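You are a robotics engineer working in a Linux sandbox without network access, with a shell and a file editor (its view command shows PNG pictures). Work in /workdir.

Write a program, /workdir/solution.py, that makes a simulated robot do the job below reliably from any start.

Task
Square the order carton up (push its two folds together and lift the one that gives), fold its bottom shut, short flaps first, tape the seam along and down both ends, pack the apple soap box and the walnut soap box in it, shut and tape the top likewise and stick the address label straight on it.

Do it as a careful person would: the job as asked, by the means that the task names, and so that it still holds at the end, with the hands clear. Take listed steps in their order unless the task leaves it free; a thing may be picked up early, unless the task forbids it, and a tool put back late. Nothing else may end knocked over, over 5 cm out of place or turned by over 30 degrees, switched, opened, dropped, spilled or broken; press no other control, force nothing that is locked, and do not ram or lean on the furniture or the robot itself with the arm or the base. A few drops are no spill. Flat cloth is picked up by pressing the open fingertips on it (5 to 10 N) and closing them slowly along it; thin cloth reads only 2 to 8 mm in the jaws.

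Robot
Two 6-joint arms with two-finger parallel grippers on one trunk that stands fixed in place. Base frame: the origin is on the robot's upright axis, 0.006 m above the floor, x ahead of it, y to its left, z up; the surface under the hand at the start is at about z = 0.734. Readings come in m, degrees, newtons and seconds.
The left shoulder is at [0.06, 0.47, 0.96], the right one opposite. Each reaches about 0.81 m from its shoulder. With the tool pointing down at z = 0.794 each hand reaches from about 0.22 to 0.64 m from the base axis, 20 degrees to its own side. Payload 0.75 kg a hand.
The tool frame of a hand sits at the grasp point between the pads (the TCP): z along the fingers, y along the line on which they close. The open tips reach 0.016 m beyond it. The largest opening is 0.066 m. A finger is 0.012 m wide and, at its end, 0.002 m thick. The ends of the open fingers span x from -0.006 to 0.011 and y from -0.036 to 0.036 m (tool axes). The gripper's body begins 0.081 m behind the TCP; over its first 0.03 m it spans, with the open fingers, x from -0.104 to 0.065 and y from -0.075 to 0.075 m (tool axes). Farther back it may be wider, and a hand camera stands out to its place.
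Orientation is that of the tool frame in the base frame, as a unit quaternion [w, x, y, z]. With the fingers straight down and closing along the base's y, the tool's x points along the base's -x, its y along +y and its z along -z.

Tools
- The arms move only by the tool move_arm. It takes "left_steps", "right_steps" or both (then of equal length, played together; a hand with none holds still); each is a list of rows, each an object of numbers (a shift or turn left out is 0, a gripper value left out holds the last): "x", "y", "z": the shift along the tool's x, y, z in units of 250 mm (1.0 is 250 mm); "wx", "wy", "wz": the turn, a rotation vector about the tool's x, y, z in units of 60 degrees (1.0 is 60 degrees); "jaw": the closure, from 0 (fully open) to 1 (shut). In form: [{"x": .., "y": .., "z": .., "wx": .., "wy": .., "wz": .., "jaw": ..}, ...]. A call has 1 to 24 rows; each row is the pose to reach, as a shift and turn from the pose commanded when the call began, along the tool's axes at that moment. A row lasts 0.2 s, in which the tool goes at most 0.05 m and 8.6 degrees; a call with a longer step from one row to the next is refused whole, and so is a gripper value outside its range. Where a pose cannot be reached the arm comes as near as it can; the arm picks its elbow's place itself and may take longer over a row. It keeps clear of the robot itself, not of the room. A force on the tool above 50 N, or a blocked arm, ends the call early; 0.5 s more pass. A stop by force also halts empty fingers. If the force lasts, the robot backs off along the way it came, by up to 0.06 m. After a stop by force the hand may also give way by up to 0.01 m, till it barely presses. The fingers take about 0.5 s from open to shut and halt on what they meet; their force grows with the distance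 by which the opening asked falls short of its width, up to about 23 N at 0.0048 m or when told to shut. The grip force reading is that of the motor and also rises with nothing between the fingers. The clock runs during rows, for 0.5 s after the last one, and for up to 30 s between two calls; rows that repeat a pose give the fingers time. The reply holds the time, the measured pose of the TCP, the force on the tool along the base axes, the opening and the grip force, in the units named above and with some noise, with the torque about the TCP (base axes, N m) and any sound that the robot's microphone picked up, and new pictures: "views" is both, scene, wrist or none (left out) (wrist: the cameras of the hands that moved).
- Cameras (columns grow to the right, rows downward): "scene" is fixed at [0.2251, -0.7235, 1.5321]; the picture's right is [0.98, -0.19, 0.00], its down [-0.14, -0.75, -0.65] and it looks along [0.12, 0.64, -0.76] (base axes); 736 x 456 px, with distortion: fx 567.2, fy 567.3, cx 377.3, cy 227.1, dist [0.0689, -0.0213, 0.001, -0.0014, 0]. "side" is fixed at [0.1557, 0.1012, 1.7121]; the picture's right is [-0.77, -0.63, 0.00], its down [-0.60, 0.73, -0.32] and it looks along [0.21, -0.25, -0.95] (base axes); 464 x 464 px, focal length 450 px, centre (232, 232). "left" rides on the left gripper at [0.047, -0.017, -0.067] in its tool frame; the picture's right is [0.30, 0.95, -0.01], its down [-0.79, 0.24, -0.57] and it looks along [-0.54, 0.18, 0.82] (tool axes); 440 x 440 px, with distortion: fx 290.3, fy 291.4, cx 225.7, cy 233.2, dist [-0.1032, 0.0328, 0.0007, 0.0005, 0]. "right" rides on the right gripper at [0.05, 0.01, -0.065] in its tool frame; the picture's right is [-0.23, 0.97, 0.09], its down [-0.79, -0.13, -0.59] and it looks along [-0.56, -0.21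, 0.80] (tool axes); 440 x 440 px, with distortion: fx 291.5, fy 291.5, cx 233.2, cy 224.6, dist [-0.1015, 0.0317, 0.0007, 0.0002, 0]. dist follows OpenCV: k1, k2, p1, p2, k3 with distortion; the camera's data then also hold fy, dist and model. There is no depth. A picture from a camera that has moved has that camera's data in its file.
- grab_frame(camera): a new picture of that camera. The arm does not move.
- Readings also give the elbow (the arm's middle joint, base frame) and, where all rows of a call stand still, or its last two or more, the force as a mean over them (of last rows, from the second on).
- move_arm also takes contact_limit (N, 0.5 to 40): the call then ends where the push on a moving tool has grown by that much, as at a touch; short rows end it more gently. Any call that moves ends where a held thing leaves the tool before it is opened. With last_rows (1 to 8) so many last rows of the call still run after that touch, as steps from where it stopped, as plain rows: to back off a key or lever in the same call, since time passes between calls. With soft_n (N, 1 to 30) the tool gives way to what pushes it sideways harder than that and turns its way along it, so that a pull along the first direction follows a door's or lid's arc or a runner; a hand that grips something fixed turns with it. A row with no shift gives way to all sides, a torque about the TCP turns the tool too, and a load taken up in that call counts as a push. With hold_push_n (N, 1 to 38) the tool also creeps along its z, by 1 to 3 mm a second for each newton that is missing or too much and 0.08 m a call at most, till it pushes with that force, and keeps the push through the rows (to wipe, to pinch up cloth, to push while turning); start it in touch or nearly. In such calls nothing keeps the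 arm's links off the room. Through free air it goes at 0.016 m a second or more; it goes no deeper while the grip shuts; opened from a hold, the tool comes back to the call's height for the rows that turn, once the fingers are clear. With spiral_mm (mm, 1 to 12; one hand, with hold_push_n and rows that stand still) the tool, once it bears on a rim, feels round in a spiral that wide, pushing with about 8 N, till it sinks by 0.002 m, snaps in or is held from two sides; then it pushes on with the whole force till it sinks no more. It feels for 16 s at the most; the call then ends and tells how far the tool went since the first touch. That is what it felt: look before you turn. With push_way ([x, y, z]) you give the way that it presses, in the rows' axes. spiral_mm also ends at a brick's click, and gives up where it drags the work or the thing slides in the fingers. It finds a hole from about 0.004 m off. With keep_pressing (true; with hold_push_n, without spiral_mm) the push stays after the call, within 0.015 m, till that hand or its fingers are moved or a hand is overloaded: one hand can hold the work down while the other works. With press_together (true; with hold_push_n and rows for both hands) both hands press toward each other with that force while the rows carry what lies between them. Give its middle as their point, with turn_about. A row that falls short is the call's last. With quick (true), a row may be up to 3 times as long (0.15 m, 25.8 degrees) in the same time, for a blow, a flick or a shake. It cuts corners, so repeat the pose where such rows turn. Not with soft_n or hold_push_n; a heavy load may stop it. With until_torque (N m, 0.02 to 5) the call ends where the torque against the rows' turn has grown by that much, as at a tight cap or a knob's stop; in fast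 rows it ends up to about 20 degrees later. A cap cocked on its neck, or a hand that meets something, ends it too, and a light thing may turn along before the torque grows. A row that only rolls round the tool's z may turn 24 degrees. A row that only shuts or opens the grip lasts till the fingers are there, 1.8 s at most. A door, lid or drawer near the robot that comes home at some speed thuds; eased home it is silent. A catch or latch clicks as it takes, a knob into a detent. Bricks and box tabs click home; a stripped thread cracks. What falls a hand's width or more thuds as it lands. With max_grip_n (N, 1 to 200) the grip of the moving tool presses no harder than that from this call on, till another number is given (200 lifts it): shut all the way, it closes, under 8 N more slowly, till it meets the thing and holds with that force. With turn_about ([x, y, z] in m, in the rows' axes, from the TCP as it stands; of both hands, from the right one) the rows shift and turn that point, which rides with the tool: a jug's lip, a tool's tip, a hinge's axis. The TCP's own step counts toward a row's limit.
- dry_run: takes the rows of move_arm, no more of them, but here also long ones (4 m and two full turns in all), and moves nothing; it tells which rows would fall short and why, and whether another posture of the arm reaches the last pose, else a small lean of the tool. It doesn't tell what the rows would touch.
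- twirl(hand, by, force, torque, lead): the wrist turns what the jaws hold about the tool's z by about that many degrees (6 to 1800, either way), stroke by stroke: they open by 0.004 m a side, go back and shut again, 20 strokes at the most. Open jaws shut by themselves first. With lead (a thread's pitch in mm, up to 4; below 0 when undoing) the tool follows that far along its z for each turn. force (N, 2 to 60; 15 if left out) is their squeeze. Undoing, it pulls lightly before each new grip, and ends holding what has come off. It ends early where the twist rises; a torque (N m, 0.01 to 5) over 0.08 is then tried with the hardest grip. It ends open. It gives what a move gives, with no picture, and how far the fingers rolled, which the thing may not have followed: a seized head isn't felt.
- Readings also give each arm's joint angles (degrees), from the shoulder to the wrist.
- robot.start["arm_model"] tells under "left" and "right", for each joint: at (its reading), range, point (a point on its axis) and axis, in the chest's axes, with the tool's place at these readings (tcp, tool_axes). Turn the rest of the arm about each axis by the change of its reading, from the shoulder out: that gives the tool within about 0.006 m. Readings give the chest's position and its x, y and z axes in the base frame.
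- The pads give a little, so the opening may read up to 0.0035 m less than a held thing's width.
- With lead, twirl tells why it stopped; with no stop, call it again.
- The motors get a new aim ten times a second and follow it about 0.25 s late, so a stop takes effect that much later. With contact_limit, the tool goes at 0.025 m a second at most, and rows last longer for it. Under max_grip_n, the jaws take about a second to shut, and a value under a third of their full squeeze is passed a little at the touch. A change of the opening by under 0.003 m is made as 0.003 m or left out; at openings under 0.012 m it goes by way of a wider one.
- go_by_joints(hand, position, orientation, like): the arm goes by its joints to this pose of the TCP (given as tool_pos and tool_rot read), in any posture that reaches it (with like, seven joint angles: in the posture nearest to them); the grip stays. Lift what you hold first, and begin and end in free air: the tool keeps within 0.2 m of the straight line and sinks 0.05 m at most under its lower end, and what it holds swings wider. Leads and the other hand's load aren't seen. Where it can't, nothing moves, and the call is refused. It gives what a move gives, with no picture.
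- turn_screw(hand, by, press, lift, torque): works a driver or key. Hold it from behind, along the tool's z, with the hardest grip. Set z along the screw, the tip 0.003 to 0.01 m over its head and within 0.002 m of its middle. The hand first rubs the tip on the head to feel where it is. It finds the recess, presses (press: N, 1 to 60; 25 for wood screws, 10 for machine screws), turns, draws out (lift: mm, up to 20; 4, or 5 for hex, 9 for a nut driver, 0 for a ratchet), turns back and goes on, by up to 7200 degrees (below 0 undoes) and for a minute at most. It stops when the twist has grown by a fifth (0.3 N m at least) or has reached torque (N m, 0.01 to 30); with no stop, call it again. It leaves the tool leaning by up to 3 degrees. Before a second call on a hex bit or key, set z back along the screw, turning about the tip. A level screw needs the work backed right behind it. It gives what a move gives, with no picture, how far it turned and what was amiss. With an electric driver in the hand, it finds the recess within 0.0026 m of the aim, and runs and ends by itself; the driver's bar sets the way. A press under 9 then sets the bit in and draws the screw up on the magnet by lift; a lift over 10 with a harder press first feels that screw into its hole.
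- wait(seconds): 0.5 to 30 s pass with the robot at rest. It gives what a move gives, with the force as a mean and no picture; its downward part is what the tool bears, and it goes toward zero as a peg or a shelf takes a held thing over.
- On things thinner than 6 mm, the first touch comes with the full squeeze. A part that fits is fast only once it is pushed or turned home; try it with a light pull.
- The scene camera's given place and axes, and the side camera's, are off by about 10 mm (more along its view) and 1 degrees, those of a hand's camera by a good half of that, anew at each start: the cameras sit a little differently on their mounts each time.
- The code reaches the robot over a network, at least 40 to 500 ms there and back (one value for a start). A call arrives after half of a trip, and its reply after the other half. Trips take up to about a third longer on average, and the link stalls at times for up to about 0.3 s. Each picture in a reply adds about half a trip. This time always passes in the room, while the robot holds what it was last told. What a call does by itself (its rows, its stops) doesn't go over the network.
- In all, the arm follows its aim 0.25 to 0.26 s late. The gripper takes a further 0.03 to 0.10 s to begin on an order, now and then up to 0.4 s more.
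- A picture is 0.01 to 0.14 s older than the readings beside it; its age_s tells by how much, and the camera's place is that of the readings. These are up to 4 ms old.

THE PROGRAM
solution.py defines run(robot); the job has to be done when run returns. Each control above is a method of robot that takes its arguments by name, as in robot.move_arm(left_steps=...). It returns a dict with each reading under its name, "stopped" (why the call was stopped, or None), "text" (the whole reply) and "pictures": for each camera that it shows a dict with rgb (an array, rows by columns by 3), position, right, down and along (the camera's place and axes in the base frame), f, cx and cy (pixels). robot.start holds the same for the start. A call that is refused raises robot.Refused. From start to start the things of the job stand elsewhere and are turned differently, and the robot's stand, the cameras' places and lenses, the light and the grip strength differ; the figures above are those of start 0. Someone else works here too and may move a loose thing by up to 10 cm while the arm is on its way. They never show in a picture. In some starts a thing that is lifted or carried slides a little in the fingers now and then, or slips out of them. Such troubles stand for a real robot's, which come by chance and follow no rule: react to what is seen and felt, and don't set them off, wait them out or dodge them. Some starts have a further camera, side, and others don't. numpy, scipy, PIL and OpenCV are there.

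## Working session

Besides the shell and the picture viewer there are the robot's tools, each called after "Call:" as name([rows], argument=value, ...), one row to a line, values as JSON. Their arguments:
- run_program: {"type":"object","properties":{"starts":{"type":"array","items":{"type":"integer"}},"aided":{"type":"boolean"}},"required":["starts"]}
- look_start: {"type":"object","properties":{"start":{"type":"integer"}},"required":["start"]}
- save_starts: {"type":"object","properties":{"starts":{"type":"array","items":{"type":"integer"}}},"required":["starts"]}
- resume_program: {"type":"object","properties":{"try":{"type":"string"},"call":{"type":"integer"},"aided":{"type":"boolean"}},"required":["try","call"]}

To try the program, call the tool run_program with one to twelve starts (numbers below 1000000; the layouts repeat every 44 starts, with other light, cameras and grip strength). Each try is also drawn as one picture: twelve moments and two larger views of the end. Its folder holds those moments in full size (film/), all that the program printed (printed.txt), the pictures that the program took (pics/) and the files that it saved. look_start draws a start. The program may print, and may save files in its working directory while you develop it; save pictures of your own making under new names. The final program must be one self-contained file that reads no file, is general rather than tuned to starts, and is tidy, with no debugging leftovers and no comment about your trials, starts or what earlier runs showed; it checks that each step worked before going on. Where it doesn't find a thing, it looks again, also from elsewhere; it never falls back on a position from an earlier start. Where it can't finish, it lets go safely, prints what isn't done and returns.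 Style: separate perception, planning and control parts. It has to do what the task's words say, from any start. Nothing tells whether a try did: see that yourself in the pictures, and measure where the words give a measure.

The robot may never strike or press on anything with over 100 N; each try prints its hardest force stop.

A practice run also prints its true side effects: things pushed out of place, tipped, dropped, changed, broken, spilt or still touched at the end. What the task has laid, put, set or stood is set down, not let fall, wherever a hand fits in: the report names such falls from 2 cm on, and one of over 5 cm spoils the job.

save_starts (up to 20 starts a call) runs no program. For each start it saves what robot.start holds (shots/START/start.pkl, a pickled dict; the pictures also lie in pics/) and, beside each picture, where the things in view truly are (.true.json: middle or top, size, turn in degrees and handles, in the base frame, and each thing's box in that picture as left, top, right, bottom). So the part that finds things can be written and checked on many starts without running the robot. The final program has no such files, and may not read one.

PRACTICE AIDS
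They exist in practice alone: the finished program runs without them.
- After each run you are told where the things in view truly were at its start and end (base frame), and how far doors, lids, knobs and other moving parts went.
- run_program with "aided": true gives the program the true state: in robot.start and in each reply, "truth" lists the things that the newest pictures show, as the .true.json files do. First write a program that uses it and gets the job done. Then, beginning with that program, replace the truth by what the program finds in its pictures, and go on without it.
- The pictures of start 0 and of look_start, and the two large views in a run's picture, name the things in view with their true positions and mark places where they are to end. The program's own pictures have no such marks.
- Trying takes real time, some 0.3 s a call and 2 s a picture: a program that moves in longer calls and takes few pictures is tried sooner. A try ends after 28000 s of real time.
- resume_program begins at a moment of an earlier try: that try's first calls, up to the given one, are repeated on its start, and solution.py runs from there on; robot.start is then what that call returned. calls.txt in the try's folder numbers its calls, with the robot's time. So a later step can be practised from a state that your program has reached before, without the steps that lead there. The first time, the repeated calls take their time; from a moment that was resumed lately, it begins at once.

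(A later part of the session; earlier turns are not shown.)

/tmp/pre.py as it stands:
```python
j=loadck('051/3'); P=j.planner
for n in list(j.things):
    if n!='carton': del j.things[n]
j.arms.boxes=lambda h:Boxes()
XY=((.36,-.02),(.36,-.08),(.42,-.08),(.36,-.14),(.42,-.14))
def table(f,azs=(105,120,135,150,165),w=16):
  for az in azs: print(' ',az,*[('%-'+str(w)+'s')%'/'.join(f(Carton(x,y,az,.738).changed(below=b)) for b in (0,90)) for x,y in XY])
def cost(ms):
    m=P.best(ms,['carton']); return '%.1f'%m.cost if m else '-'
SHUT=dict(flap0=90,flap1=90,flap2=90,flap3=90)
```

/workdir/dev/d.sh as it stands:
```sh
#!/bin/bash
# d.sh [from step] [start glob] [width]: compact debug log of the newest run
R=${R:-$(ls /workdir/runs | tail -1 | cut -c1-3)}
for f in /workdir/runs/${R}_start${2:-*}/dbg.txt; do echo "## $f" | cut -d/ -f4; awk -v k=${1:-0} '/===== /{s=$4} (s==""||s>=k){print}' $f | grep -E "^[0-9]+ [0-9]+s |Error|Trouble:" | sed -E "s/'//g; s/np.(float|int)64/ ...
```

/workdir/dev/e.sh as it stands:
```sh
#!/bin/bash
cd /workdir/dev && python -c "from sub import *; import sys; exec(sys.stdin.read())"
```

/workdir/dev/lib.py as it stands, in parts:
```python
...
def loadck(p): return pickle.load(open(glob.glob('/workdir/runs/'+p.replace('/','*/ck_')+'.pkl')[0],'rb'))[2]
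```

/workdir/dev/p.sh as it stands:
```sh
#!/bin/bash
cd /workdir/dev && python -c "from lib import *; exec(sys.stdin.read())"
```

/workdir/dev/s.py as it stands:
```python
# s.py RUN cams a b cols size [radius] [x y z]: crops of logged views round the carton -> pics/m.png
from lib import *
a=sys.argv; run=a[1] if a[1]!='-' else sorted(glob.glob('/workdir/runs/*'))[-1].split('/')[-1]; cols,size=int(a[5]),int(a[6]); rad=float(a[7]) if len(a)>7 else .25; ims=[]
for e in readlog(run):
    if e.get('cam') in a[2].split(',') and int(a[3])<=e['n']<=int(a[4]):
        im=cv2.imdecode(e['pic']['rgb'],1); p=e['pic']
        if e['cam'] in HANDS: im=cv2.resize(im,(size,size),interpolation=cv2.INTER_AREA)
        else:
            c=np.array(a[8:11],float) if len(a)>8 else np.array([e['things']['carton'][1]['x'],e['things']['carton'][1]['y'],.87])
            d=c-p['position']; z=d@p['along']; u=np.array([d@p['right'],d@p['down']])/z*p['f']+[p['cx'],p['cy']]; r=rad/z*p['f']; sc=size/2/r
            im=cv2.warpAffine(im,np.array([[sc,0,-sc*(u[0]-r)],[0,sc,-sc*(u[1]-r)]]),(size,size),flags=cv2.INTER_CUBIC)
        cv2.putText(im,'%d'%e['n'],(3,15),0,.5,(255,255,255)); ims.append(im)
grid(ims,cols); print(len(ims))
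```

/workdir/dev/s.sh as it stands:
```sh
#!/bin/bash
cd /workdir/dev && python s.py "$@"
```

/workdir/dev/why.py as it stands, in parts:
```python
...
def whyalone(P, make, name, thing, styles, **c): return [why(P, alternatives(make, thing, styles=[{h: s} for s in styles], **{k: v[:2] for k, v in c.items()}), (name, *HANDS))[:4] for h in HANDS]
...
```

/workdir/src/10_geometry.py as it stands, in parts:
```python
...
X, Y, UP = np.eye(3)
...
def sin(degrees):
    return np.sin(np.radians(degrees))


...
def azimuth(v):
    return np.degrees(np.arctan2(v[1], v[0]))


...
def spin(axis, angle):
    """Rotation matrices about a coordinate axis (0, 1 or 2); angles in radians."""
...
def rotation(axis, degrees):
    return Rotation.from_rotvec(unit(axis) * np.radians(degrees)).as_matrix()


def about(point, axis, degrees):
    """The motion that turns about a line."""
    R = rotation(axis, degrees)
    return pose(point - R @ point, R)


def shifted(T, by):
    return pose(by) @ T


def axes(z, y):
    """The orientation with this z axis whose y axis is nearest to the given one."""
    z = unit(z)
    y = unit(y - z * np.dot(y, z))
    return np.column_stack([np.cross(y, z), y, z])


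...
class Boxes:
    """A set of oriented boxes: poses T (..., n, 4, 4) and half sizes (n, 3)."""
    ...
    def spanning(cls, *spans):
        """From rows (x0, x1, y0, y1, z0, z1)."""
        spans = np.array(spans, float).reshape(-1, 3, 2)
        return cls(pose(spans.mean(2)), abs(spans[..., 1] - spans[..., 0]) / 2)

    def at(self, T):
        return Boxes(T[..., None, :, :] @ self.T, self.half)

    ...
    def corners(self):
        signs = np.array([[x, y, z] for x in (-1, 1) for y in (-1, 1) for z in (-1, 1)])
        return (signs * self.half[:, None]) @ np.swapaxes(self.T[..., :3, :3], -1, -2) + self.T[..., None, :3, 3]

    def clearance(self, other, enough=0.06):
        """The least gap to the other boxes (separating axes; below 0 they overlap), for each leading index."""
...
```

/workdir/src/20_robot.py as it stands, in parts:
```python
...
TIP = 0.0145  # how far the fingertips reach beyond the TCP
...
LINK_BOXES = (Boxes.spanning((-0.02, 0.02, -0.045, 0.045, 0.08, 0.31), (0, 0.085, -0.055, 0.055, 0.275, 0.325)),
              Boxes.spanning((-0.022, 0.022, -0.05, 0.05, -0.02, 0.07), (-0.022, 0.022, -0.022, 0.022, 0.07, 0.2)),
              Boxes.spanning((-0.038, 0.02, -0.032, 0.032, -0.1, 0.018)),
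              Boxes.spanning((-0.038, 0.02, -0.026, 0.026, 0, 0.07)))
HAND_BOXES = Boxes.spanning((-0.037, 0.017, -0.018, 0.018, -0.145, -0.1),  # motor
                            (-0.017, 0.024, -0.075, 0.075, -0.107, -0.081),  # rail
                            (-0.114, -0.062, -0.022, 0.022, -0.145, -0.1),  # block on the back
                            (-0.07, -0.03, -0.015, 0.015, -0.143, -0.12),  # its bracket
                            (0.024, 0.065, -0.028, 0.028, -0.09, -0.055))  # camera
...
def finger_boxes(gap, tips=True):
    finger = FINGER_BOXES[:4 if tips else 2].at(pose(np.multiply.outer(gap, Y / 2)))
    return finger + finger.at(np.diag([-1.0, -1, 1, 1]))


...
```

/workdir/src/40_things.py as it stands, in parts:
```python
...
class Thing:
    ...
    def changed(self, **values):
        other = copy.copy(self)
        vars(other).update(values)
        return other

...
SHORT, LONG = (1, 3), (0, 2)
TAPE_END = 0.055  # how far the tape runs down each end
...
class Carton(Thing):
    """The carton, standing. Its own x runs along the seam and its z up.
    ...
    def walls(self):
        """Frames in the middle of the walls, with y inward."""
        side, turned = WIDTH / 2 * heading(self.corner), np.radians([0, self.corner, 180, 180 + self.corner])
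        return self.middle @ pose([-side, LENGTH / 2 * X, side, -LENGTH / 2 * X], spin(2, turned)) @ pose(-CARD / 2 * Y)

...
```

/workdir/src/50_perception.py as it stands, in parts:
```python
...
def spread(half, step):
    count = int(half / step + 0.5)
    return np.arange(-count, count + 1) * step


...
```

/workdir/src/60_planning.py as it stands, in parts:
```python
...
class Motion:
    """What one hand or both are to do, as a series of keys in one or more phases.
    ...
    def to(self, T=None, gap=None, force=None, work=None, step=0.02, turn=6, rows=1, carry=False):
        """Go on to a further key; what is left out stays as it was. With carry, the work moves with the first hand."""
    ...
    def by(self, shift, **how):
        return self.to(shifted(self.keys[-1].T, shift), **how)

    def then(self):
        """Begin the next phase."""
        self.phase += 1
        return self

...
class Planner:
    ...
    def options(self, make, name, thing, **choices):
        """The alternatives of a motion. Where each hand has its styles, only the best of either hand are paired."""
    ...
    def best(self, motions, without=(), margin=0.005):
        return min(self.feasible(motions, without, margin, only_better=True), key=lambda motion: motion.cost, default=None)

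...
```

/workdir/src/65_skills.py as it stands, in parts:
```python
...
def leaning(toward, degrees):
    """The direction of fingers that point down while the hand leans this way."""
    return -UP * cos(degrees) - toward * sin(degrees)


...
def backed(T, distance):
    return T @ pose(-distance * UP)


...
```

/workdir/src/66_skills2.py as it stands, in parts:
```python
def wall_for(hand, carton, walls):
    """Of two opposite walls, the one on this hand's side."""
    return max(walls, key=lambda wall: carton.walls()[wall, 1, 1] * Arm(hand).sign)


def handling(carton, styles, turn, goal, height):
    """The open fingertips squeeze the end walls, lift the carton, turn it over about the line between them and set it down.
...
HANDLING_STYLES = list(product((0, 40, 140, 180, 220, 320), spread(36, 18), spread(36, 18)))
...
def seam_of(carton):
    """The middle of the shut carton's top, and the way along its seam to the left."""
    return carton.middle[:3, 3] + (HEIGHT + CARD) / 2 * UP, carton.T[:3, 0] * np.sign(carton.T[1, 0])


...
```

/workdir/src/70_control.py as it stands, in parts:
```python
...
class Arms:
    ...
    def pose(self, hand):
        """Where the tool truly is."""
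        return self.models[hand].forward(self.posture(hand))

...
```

Call:
resume_program(try="057_start3", call=411, aided=true)

```text
start 3: the program ran to its end; ended at 546 s after 28 calls; force stops 0; side effects: order box back bottom is still touched; picture: runs/059_start3/film.png
truly, at the start (base frame, m): order carton middle [0.403, -0.085, 0.739], turned -82.0 degrees; apple soap box middle [0.366, 0.352, 0.752], turned -157.0 degrees; order carton inside top [0.359, -0.091, 0.816], turned -82.0 degrees; walnut soap box middle [0.364, 0.217, 0.752], turned 119.0 degrees; address label middle [0.533, 0.14, 0.813], turned -75.0 degrees; order carton left bottom flap middle [0.314, -0.062, 0.746], turned to 0.0 degrees (shut 90.0, open 0.0); order carton left wall middle [0.398, -0.05, 0.746], turned to 2.0 degrees (shut 90.0, open 0.0); order carton front bottom flap middle [0.316, -0.098, 0.739], turned to 0.0 degrees (shut 90.0, open 0.0); order carton left top flap middle [0.482, -0.038, 0.746], turned to 0.0 degrees (shut 90.0, open 0.0); order carton front top flap middle [0.491, -0.072, 0.739], turned to 0.0 degrees (shut 90.0, open 0.0); order carton back bottom flap middle [0.337, -0.246, 0.748], turned to 0.0 degrees (shut 90.0, open 0.0); order carton back wall middle [0.425, -0.233, 0.748], turned to 178.0 degrees (shut 90.0, open 0.0); label feeder middle [0.558, 0.146, 0.775], turned -75.0 degrees; order carton right bottom flap middle [0.346, -0.28, 0.742], turned to -0.0 degrees (shut 90.0, open 0.0); order carton right wall middle [0.43, -0.268, 0.742], turned to 2.0 degrees (shut 90.0, open 0.0); order carton back top flap middle [0.513, -0.22, 0.748], turned to 0.0 degrees (shut 90.0, open 0.0)
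truly, at the end (base frame, m): order carton middle [0.277, -0.12, 0.864], turned -79.0 degrees; apple soap box middle [0.366, 0.352, 0.752], turned -157.0 degrees; order carton inside top [0.352, -0.105, 0.909], turned -79.0 degrees; walnut soap box middle [0.54, 0.317, 0.752], turned 119.0 degrees; address label middle [0.533, 0.14, 0.813], turned -75.0 degrees; order carton right bottom flap middle [0.369, -0.18, 0.909], turned to 92.3 degrees (shut 90.0, open 0.0); order carton left bottom flap middle [0.337, -0.036, 0.91], turned to 91.3 degrees (shut 90.0, open 0.0); order carton back bottom flap middle [0.391, -0.104, 0.914], turned to 90.4 degrees (shut 90.0, open 0.0); order carton left wall middle [0.331, 0.001, 0.864], turned to 87.4 degrees (shut 90.0, open 0.0); order carton right wall middle [0.375, -0.218, 0.864], turned to 87.4 degrees (shut 90.0, open 0.0); order carton front bottom flap middle [0.314, -0.113, 0.914], turned to 90.3 degrees (shut 90.0, open 0.0); order carton back wall middle [0.429, -0.096, 0.864], turned to 92.6 degrees (shut 90.0, open 0.0); order carton right top flap middle [0.374, -0.218, 0.779], turned to -0.0 degrees (shut 90.0, open 0.0); order carton back top flap middle [0.429, -0.096, 0.775], turned to -0.2 degrees (shut 90.0, open 0.0); order carton front top flap middle [0.278, -0.12, 0.775], turned to 1.3 degrees (shut 90.0, open 0.0); label feeder middle [0.558, 0.146, 0.775], turned -75.0 degrees
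truly, parts that move: order carton left bottom flap turns from 90 (shut) to 0 (open) degrees: 0 at the start, 0 to 92.3 on the way, 91.3 at the end; order carton left wall turns from 90 (shut) to 0 (open) degrees: 2 at the start, 2 to 87.5 on the way, 87.4 at the end; order carton front bottom flap turns from 90 (shut) to 0 (open) degrees: 0 at the start, 0 to 90.4 on the way, 90.3 at the end; order carton left top flap turns from 90 (shut) to 0 (open) degrees: 0 at the start, 0 to 0.9 on the way, 0.9 at the end; order carton front top flap turns from 90 (shut) to 0 (open) degrees: 0 at the start, 0 to 1.8 on the way, 1.3 at the end; order carton back bottom flap turns from 90 (shut) to 0 (open) degrees: 0 at the start, 0 to 90.4 on the way, 90.4 at the end; order carton back wall turns from 90 (shut) to 0 (open) degrees: 178 at the start, 92.5 to 178 on the way, 92.6 at the end; order carton right bottom flap turns from 90 (shut) to 0 (open) degrees: -0 at the start, -0 to 92.9 on the way, 92.3 at the end
clock 546 calls 439 cpu 1
```

```bash
cd /workdir && dev/d.sh; dev/s.sh - scene,left,right 412 460 6 260
```

```text
059_start3
415 536s l [ .29 -.008 .86 ] err [-5. -1. 4.] 1deg F [-17.5 21.4 2.1] gap .056
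415 536s r [ .485 -.192 .862] err [ 6. -8. 4.] 2deg F [23.0 -9.9 -3.1] gap .056
419 536s >> Kbf=90 fbf=90 lbf=92 lw=88 rbf=93 (C[.331 -.151 .864] -42.0 90)
419 536s CK squeezed
420 538s l [ .289 -.01 .882] err [-6. -3. 1.] 1deg F [-12.5 11.9 -6.5] gap .056
420 538s r [ .488 -.191 .892] err [ 9. -7. 9.] 2deg F [11.8 -11.6 -4.7] gap .056
423 538s >> Kbf=90 fbf=90 lbf=92 lw=88 rbf=93 (C[.333 -.152 .865] -41.0 90)
424 540s l [.301 .004 .907] err [-7. -4. -2.] 1deg F [-8.8 9.0 -5.6] gap .056
424 540s r [ .474 -.201 .914] err [ 8. -9. 3.] 2deg F [22.0 -12.4 -2.8] gap .056
427 540s >> Kbf=90 fbf=90 lbf=92 lw=88 rbf=93 (C[.318 -.147 .886] -50.0 98)
428 542s l [.323 .019 .945] err [ 2. -3. 7.] 1deg F [1.2 -2.3 -4.0] gap .056
428 542s r [ .428 -.164 .942] err [-25. 38. 4.] 6deg F [10.0 2.9 -2.3] gap .056
431 542s >> Kbf=90 fbf=90 lbf=91 lw=87 rbf=92 (C[.28 -.12 .864] -78.0 90)
432 544s l [.331 .024 .945] err [-7. -8. 10.] 2deg F [-3.2 3.8 2.3] gap .056
432 544s r [ .415 -.173 .938] err [-22. 34. 2.] 5deg F [7.6 1.7 -4.0] gap .056
435 544s >> Kbf=90 fbf=90 lbf=91 lw=87 rbf=92 (C[.28 -.12 .864] -78.0 90)
436 546s l [.338 .03 .944] err [-16. -12. 10.] 3deg F [-3.3 2.2 2.9] gap .056
436 546s r [ .401 -.182 .938] err [-19. 28. 4.] 5deg F [6.8 2.5 -2.7] gap .056
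439 546s >> Kbf=90 fbf=90 lbf=91 lw=87 rbf=92 (C[.277 -.12 .864] -79.0 90)
18
```

View /workdir/pics/m.png

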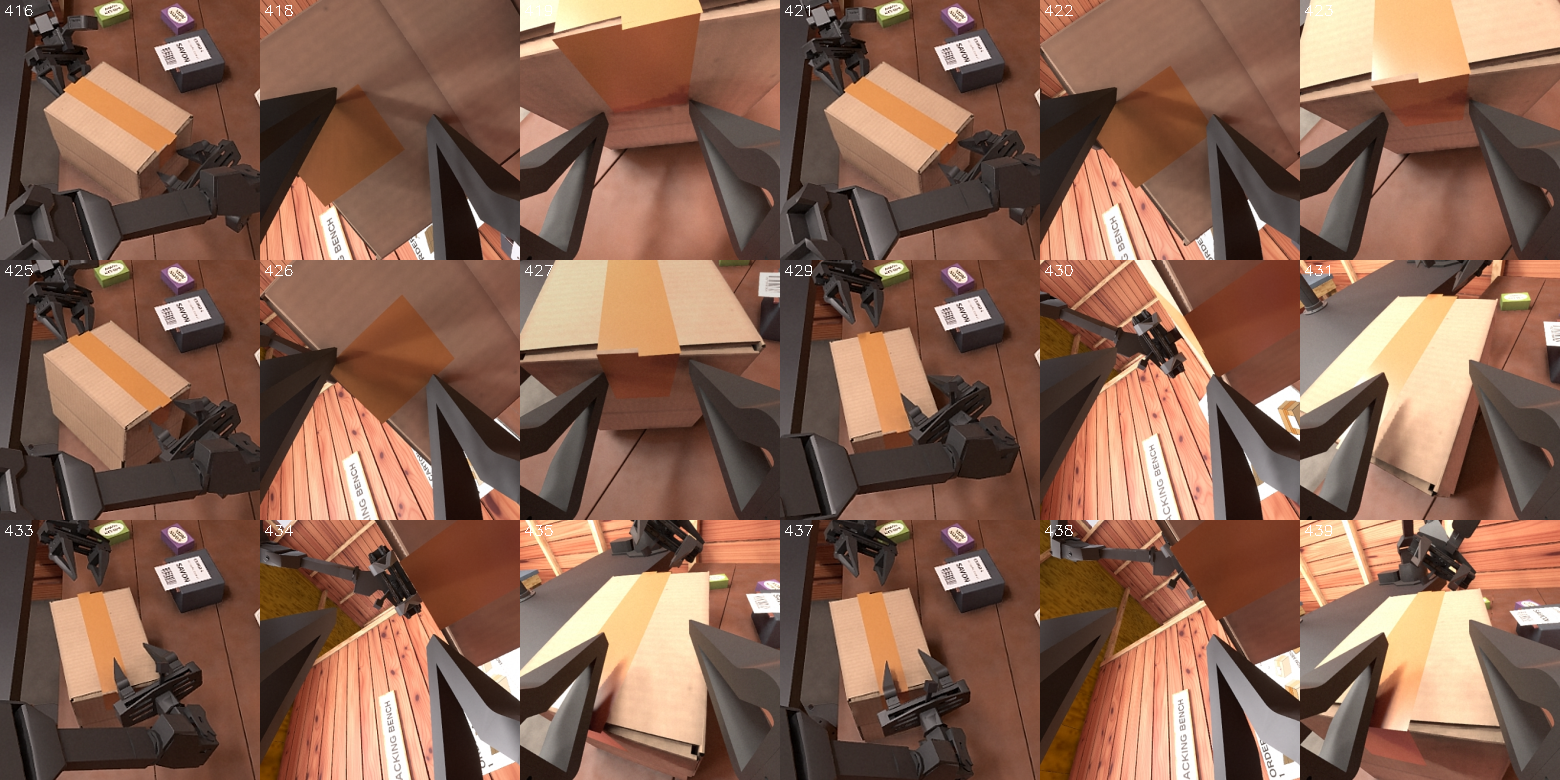

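```bash
cd /workdir && dev/e.sh <<'EOF'
cut(66,'def handling(','HANDLING_STYLES','''def handling(carton, styles, turn, goal, height):
    """The open fingertips squeeze the end walls, lift the carton, turn it over about the line between them and set it down.

    A hand's style is the slant of the line through its two fingertips, and its tilt about that line at the start and
    at the end. The fingertips grip only while they are tilted little, so before and after that they just swivel the
    carton on the table. Phases: squeeze and swivel; lift; turn; set down and swivel; off.
    """
    middle, place, axis, solids, grips = carton.middle[:3, 3], goal.middle[:3, 3], seam_of(carton)[1], carton.solids(), []
    raised = (0.1 + carton.table - middle[2]).clip(0, 0.018) * UP + (0.1 + goal.table - place[2]).clip(0, 0.012) * UP @ rotation(axis, turn)
    for hand, (slant, *tilts) in styles.items():
        wall = shifted(carton.walls()[wall_for(hand, carton, SHORT)], raised)
        grips.append((wall @ pose(-0.004 * Y, spin(1, np.radians(slant)) @ axes(Y, X)), tilts))
    yaws = azimuth(axis), azimuth(seam_of(goal)[1])

    def key(stage, above=0.0, clear=0.0, high=0.0):
        def now(ends, low, high):
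            return np.interp(stage, (0, 1, 2, 3), np.insert(ends, 1, np.clip(ends, low, high)))

        part = np.clip(stage - 1, 0, 1)
        turned_over = about(middle, UP, now(yaws, 75, 112) - yaws[0]) @ about(middle, axis, part * turn)
        lift = carton.table + max(above - solids.at(turned_over).corners()[..., 2].min(), high - middle[2])
        moved, T = shifted(turned_over, part * (place - middle) * [1, 1, 0] + lift * UP), []
        for grip, tilts in grips:
            tilt = now(tilts, -9, 9)
            T.append(moved @ backed(backed(grip, clear + 0.007 * abs(sin(tilt))) @ pose(R=spin(1, np.radians(tilt))), TIP))
        return dict(T=T, force=[(moved @ grip)[:3, 2] * (0 if clear else 11) for grip, _ in grips], work=solids.at(moved))

    cost = goal.cost + height + sum((first ** 2 + last ** 2) / 3000 + 0.3 * abs(sin(slant)) for slant, first, last in styles.values())
    motion = Motion(styles, gap=0.056, **key(0, clear=0.03), cost=cost)
    motion.to(**key(0, clear=0.003), step=0.01).to(**key(0), rows=6).to(rows=2).to(**key(0.5), turn=3).to(**key(1), turn=3).then()
    motion.to(**key(1, 0.025), step=0.005).then()
    for stage in np.linspace(1, 2, abs(turn) // 20 + 2):
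        motion.to(**key(stage, 0.025, high=height), step=0.01, turn=4)
    motion.then().to(**key(2, 0.02), step=0.01).to(**key(2, 0.001), step=0.004).to(**key(2.5), turn=3).to(**key(3), turn=3).then()
    return motion.to(**key(3, clear=0.002), rows=6).to(**key(3, clear=0.025), step=0.012)


''')
sub(66,"spread(36, 18), spread(36, 18)))","*[(-36, -22, -9, 0, 9, 22, 36)] * 2))")
sub(66,'''    motion.to(**key(end, TAPE_END, 0, 42, 5), turn=2).then()
    return motion.to(**key(end, TAPE_END, 0, 42, clear=0.015), step=0.005)''','''    motion.to(**key(end, TAPE_END, 0, 42, 5), turn=3).to(**key(end, TAPE_END, 0, 56, 5, clear=0.003), turn=2).then()
    return motion.to(**key(end, TAPE_END, 0, 56, clear=0.022), step=0.005)''')
sub(66,'''    return motion.to(grasp, gap=0.05, step=0.012).then().by(''','''    return motion.to(grasp, gap=0.05, step=0.012).then().to(gap=0, step=0.005).by(''')
EOF
cat > /tmp/t.py <<'EOF'
j=loadck('057/taped'); P=j.planner; c=j.things['carton'].changed(flap2=90)
def tr(tag,c,g,turn):
    t=time.time(); k=dict(styles=HANDLING_STYLES,turn=[turn],goal=[g],height=(.15,.21))
    m=P.best(P.options(handling,'carton',c,**k),['carton']); t=time.time()-t; print(tag,turn,'%.1fs'%t,(round(m.cost,2),[np.array(s) for s in m.choice['styles'].values()],m.choice['height']) if m else whyalone(P,handling,'carton',c,**k))
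S=Carton(.39,-.09,135,c.table)
tr('stand',loadck('051/3').things['carton'],S,90)
for t in 180,-180:
  for az,y in (112,-.09),(112,-.04),(95,-.04): tr('flip %d %.2f'%(az,y),c,S.changed(below=90,yaw=az,y=y),t)
EOF
dev/p.sh < /tmp/t.py | cut -c1-260
```

```text
stand 90 4.3s (np.float64(2.28), [array([140,   9,  36]), array([320,   9, -36])], 0.21)
flip 112 -0.09 180 2.4s [[('l j5 p0', 125), ('l j4 p4', 91), ('l j5 p2', 83), ('l j4 p0', 52)], [('r reach p0', 360), ('r j1 p0', 102), ('r j1 p4', 47), ('r j5 p2', 34)]]
flip 112 -0.04 180 2.4s [[('l j5 p0', 136), ('jump', 67), ('l j5 p2', 64), ('l j4 p4', 58)], [('r reach p0', 360), ('r j1 p0', 99), ('r j1 p4', 35), ('r j5 p2', 33)]]
flip 95 -0.04 180 2.3s [[('l j5 p2', 112), ('jump', 93), ('l j3 p0', 71), ('l j5 p0', 68)], [('r reach p0', 362), ('r j1 p0', 104), ('r j5 p2', 68), ('r j1 p3', 18)]]
flip 112 -0.09 -180 2.2s [[('l j5 p0', 142), ('l j4 p4', 111), ('l j5 p2', 80), ('jump', 47)], [('r reach p0', 360), ('r j1 p0', 101), ('r j1 p4', 47), ('r j5 p2', 35)]]
flip 112 -0.04 -180 2.2s [[('l j5 p0', 144), ('jump', 71), ('l j5 p2', 69), ('l j4 p4', 56)], [('r reach p0', 360), ('r j1 p0', 103), ('r j1 p4', 35), ('r j5 p2', 28)]]
flip 95 -0.04 -180 2.3s [[('jump', 96), ('l j3 p0', 89), ('l j5 p0', 63), ('l j5 p2', 57)], [('r reach p0', 363), ('r j1 p0', 114), ('r j5 p2', 52), ('r j1 p3', 19)]]
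```

```bash
cd /workdir && dev/p.sh <<'EOF'
exec(open('/tmp/pre.py').read())
ST=list(product((0,40,140,180,220,320),(-9,9),(-9,9)))
for az0 in (95,110):
 c=Carton(.39,-.09,az0,.738).changed(**SHUT)
 for az in (80,95,110):
  o=[]
  for y in (0,-.05,-.1):
    for x in (.33,.36,.39):
      k=dict(styles=ST,turn=[180,-180],goal=[Carton(x,y,az,.738).changed(below=90)],height=[.15])
      m=P.best(P.options(handling,'carton',c,**k),['carton']); o.append('%.1f'%m.cost if m else ' - ')
    o.append('|')
  print(az0,az,*o)
k['goal']=[Carton(.39,-.05,95,.738).changed(below=90)]; print(whyalone(P,handling,'carton',c,**k))
EOF
```

```text
95 80 2.0 1.8 1.8 | 1.9 1.8 1.8 | 1.8 1.8 1.8 |
95 95 2.0 1.8 1.8 | 2.0 1.9 1.8 | 2.0 1.9 1.7 |
95 110  -  1.8 1.9 |  -  1.8 1.9 |  -  1.8 1.8 |
110 80 2.0 1.8 1.8 | 1.9 1.8 1.8 | 1.8 1.8 1.8 |
110 95 2.0 1.8 1.8 | 2.0 1.9 1.8 | 2.0 1.9 1.7 |
110 110  -  1.8 1.9 |  -  1.8 1.9 |  -  1.8 1.8 |
[[('l d405-table p3', 10), ('l j5 p2', 8), ('l d405-table p4', 8), ('ok', 5)], [('r d405-table p3', 8), ('r d405-table p4', 8), ('r rail-table p4', 6), ('jump', 6)]]
```

```bash
cd /workdir && dev/p.sh <<'EOF'
from scipy.optimize import differential_evolution as de
c=Carton(0,0,0,0).changed(below=90); W=c.solids()[:8]
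soap=Boxes.spanning((-.04,.04,-.027,.027,0,.03))
H=HAND_BOXES+finger_boxes(.064)+LINK_BOXES[3].at(pose(-.2*UP))
xs=np.array(list(product(spread(.08,.004),spread(.048,.002),[0])))
def best(phi,lean,off,fall):
    S=pose(xs+(.004+fall)*UP,spin(2,np.radians(phi)))
    G=pose((off,0,.027),axes(leaning(X,lean),-Y))   # camera toward +X = low side
    assert G[0,0]>0
    r=(H.at(G)+soap).at(S).clearance(W); i=r.argmax(); return r[i],xs[i]
for fall in (.005,.014):
  for off in (0,-.015):
    print('fall',fall,'off',off)
    for lean in (0,15,25,35,45):
      print('  ',lean,*['%3.0f(%3.0f,%3.0f)'%(1e3*r,1e3*x[0],1e3*x[1]) for r,x in (best(phi,lean,off,fall) for phi in (20,35,45,55,70,90))])
EOF
```

```text
fall 0.005 off 0
   0  -3(  4, -2)  -4( -8,  4)  -9(-20, 14) -13(-36, 18) -12(-44,-16)  -7(-40,-12)
   15  -5(-28, -8)  -4(-28,-12)  -8(-40, -6)  -9(-52, -2) -14(-52, -2)  -9(-44,-44)
   25  -6(-60,-12)  -7(-60,-20)  -5(-60,-20)  -6(-52,-18)  -7(-48,-20)  -4(-36,-18)
   35  -7(-68,-16)  -8(-68,-26)  -5(-64,-30)  -7(-60,-34) -10(-52,-38)  -7(-40,-42)
   45  -7(-68,-20)  -9(-68,-32) -13(-76,-40) -18( 72, 40) -21(-64, 36) -20( 72, 14)
fall 0.005 off -0.015
   0  -3( 20,  4)  -5(  4, 12)  -8( -8, 24) -13(-28, 30) -12(-40, -2)  -6(-40,-28)
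   15  -4(-12, -4)  -4(-20, -4)  -7(-28,  4)  -9(-40, 10) -14(-48, 12)  -8(-40,-30)
   25  -6(-44, -8)  -6(-48,-10)  -5(-48,-10)  -6(-44, -6)  -7(-44, -6)  -5(-36, -2)
   35  -7(-68,-12)  -8(-64,-18)  -5(-52,-20)  -4(-48,-26)  -4(-44,-32)  -1(-36,-34)
   45  -8(-68,-16)  -9(-68,-22) -11(-64,-32) -15(-64,-40) -20(-60,-48) -18(-52,-48)
fall 0.014 off 0
   0  -3(  4, -2)  -4( -8,  4)  -9(-20, 14) -13(-36, 18) -12(-44,-16)  -7(-40,-12)
   15  -5(-28, -8)  -4(-28,-12)  -8(-48, -6) -10(-52, -2) -11(-48, -4)  -8(-40,-42)
   25  -6(-68,-12)  -7(-68,-20)  -3(-56,-22)  -1(-48,-24)  -2(-44,-24)   1(-32,-24)
   35  -7(-68,-16)  -8(-68,-26)  -5(-64,-30)  -5(-56,-32)  -8(-52,-36)  -4(-36,-38)
   45  -7(-68,-20)  -9(-68,-32) -13(-76,-40) -17( 68, 42) -20( 36, 48) -19(-80, 16)
fall 0.014 off -0.015
   0  -3( 20,  4)  -5(  4, 12)  -8( -8, 24) -13(-28, 30) -12(-40, -2)  -6(-40,-28)
   15  -4(-12, -4)  -4(-20, -4)  -7(-36,  4)  -9(-44, 10) -11(-44, 10)  -2(-36,-34)
   25  -6(-60, -8)  -6(-56,-10)  -3(-44,-12)  -1(-40,-10)  -2(-36,-10)   1(-32, -8)
   35  -7(-68,-12)  -8(-64,-18)  -5(-52,-20)  -2(-44,-24)  -2(-40,-30)   3(-32,-32)
   45  -8(-68,-16)  -8(-68,-22) -11(-64,-32) -15(-64,-40) -18(-60,-46) -16(-40,-48)
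```

```bash
cd /workdir; wc -l src/*.py
```

```text
  176 src/10_geometry.py
  104 src/20_robot.py
  225 src/30_vision.py
  169 src/40_things.py
  219 src/50_perception.py
  214 src/60_planning.py
  154 src/65_skills.py
  157 src/66_skills2.py
  166 src/70_control.py
  162 src/80_job.py
   83 src/85_steps.py
   12 src/90_run.py
 1841 total
```

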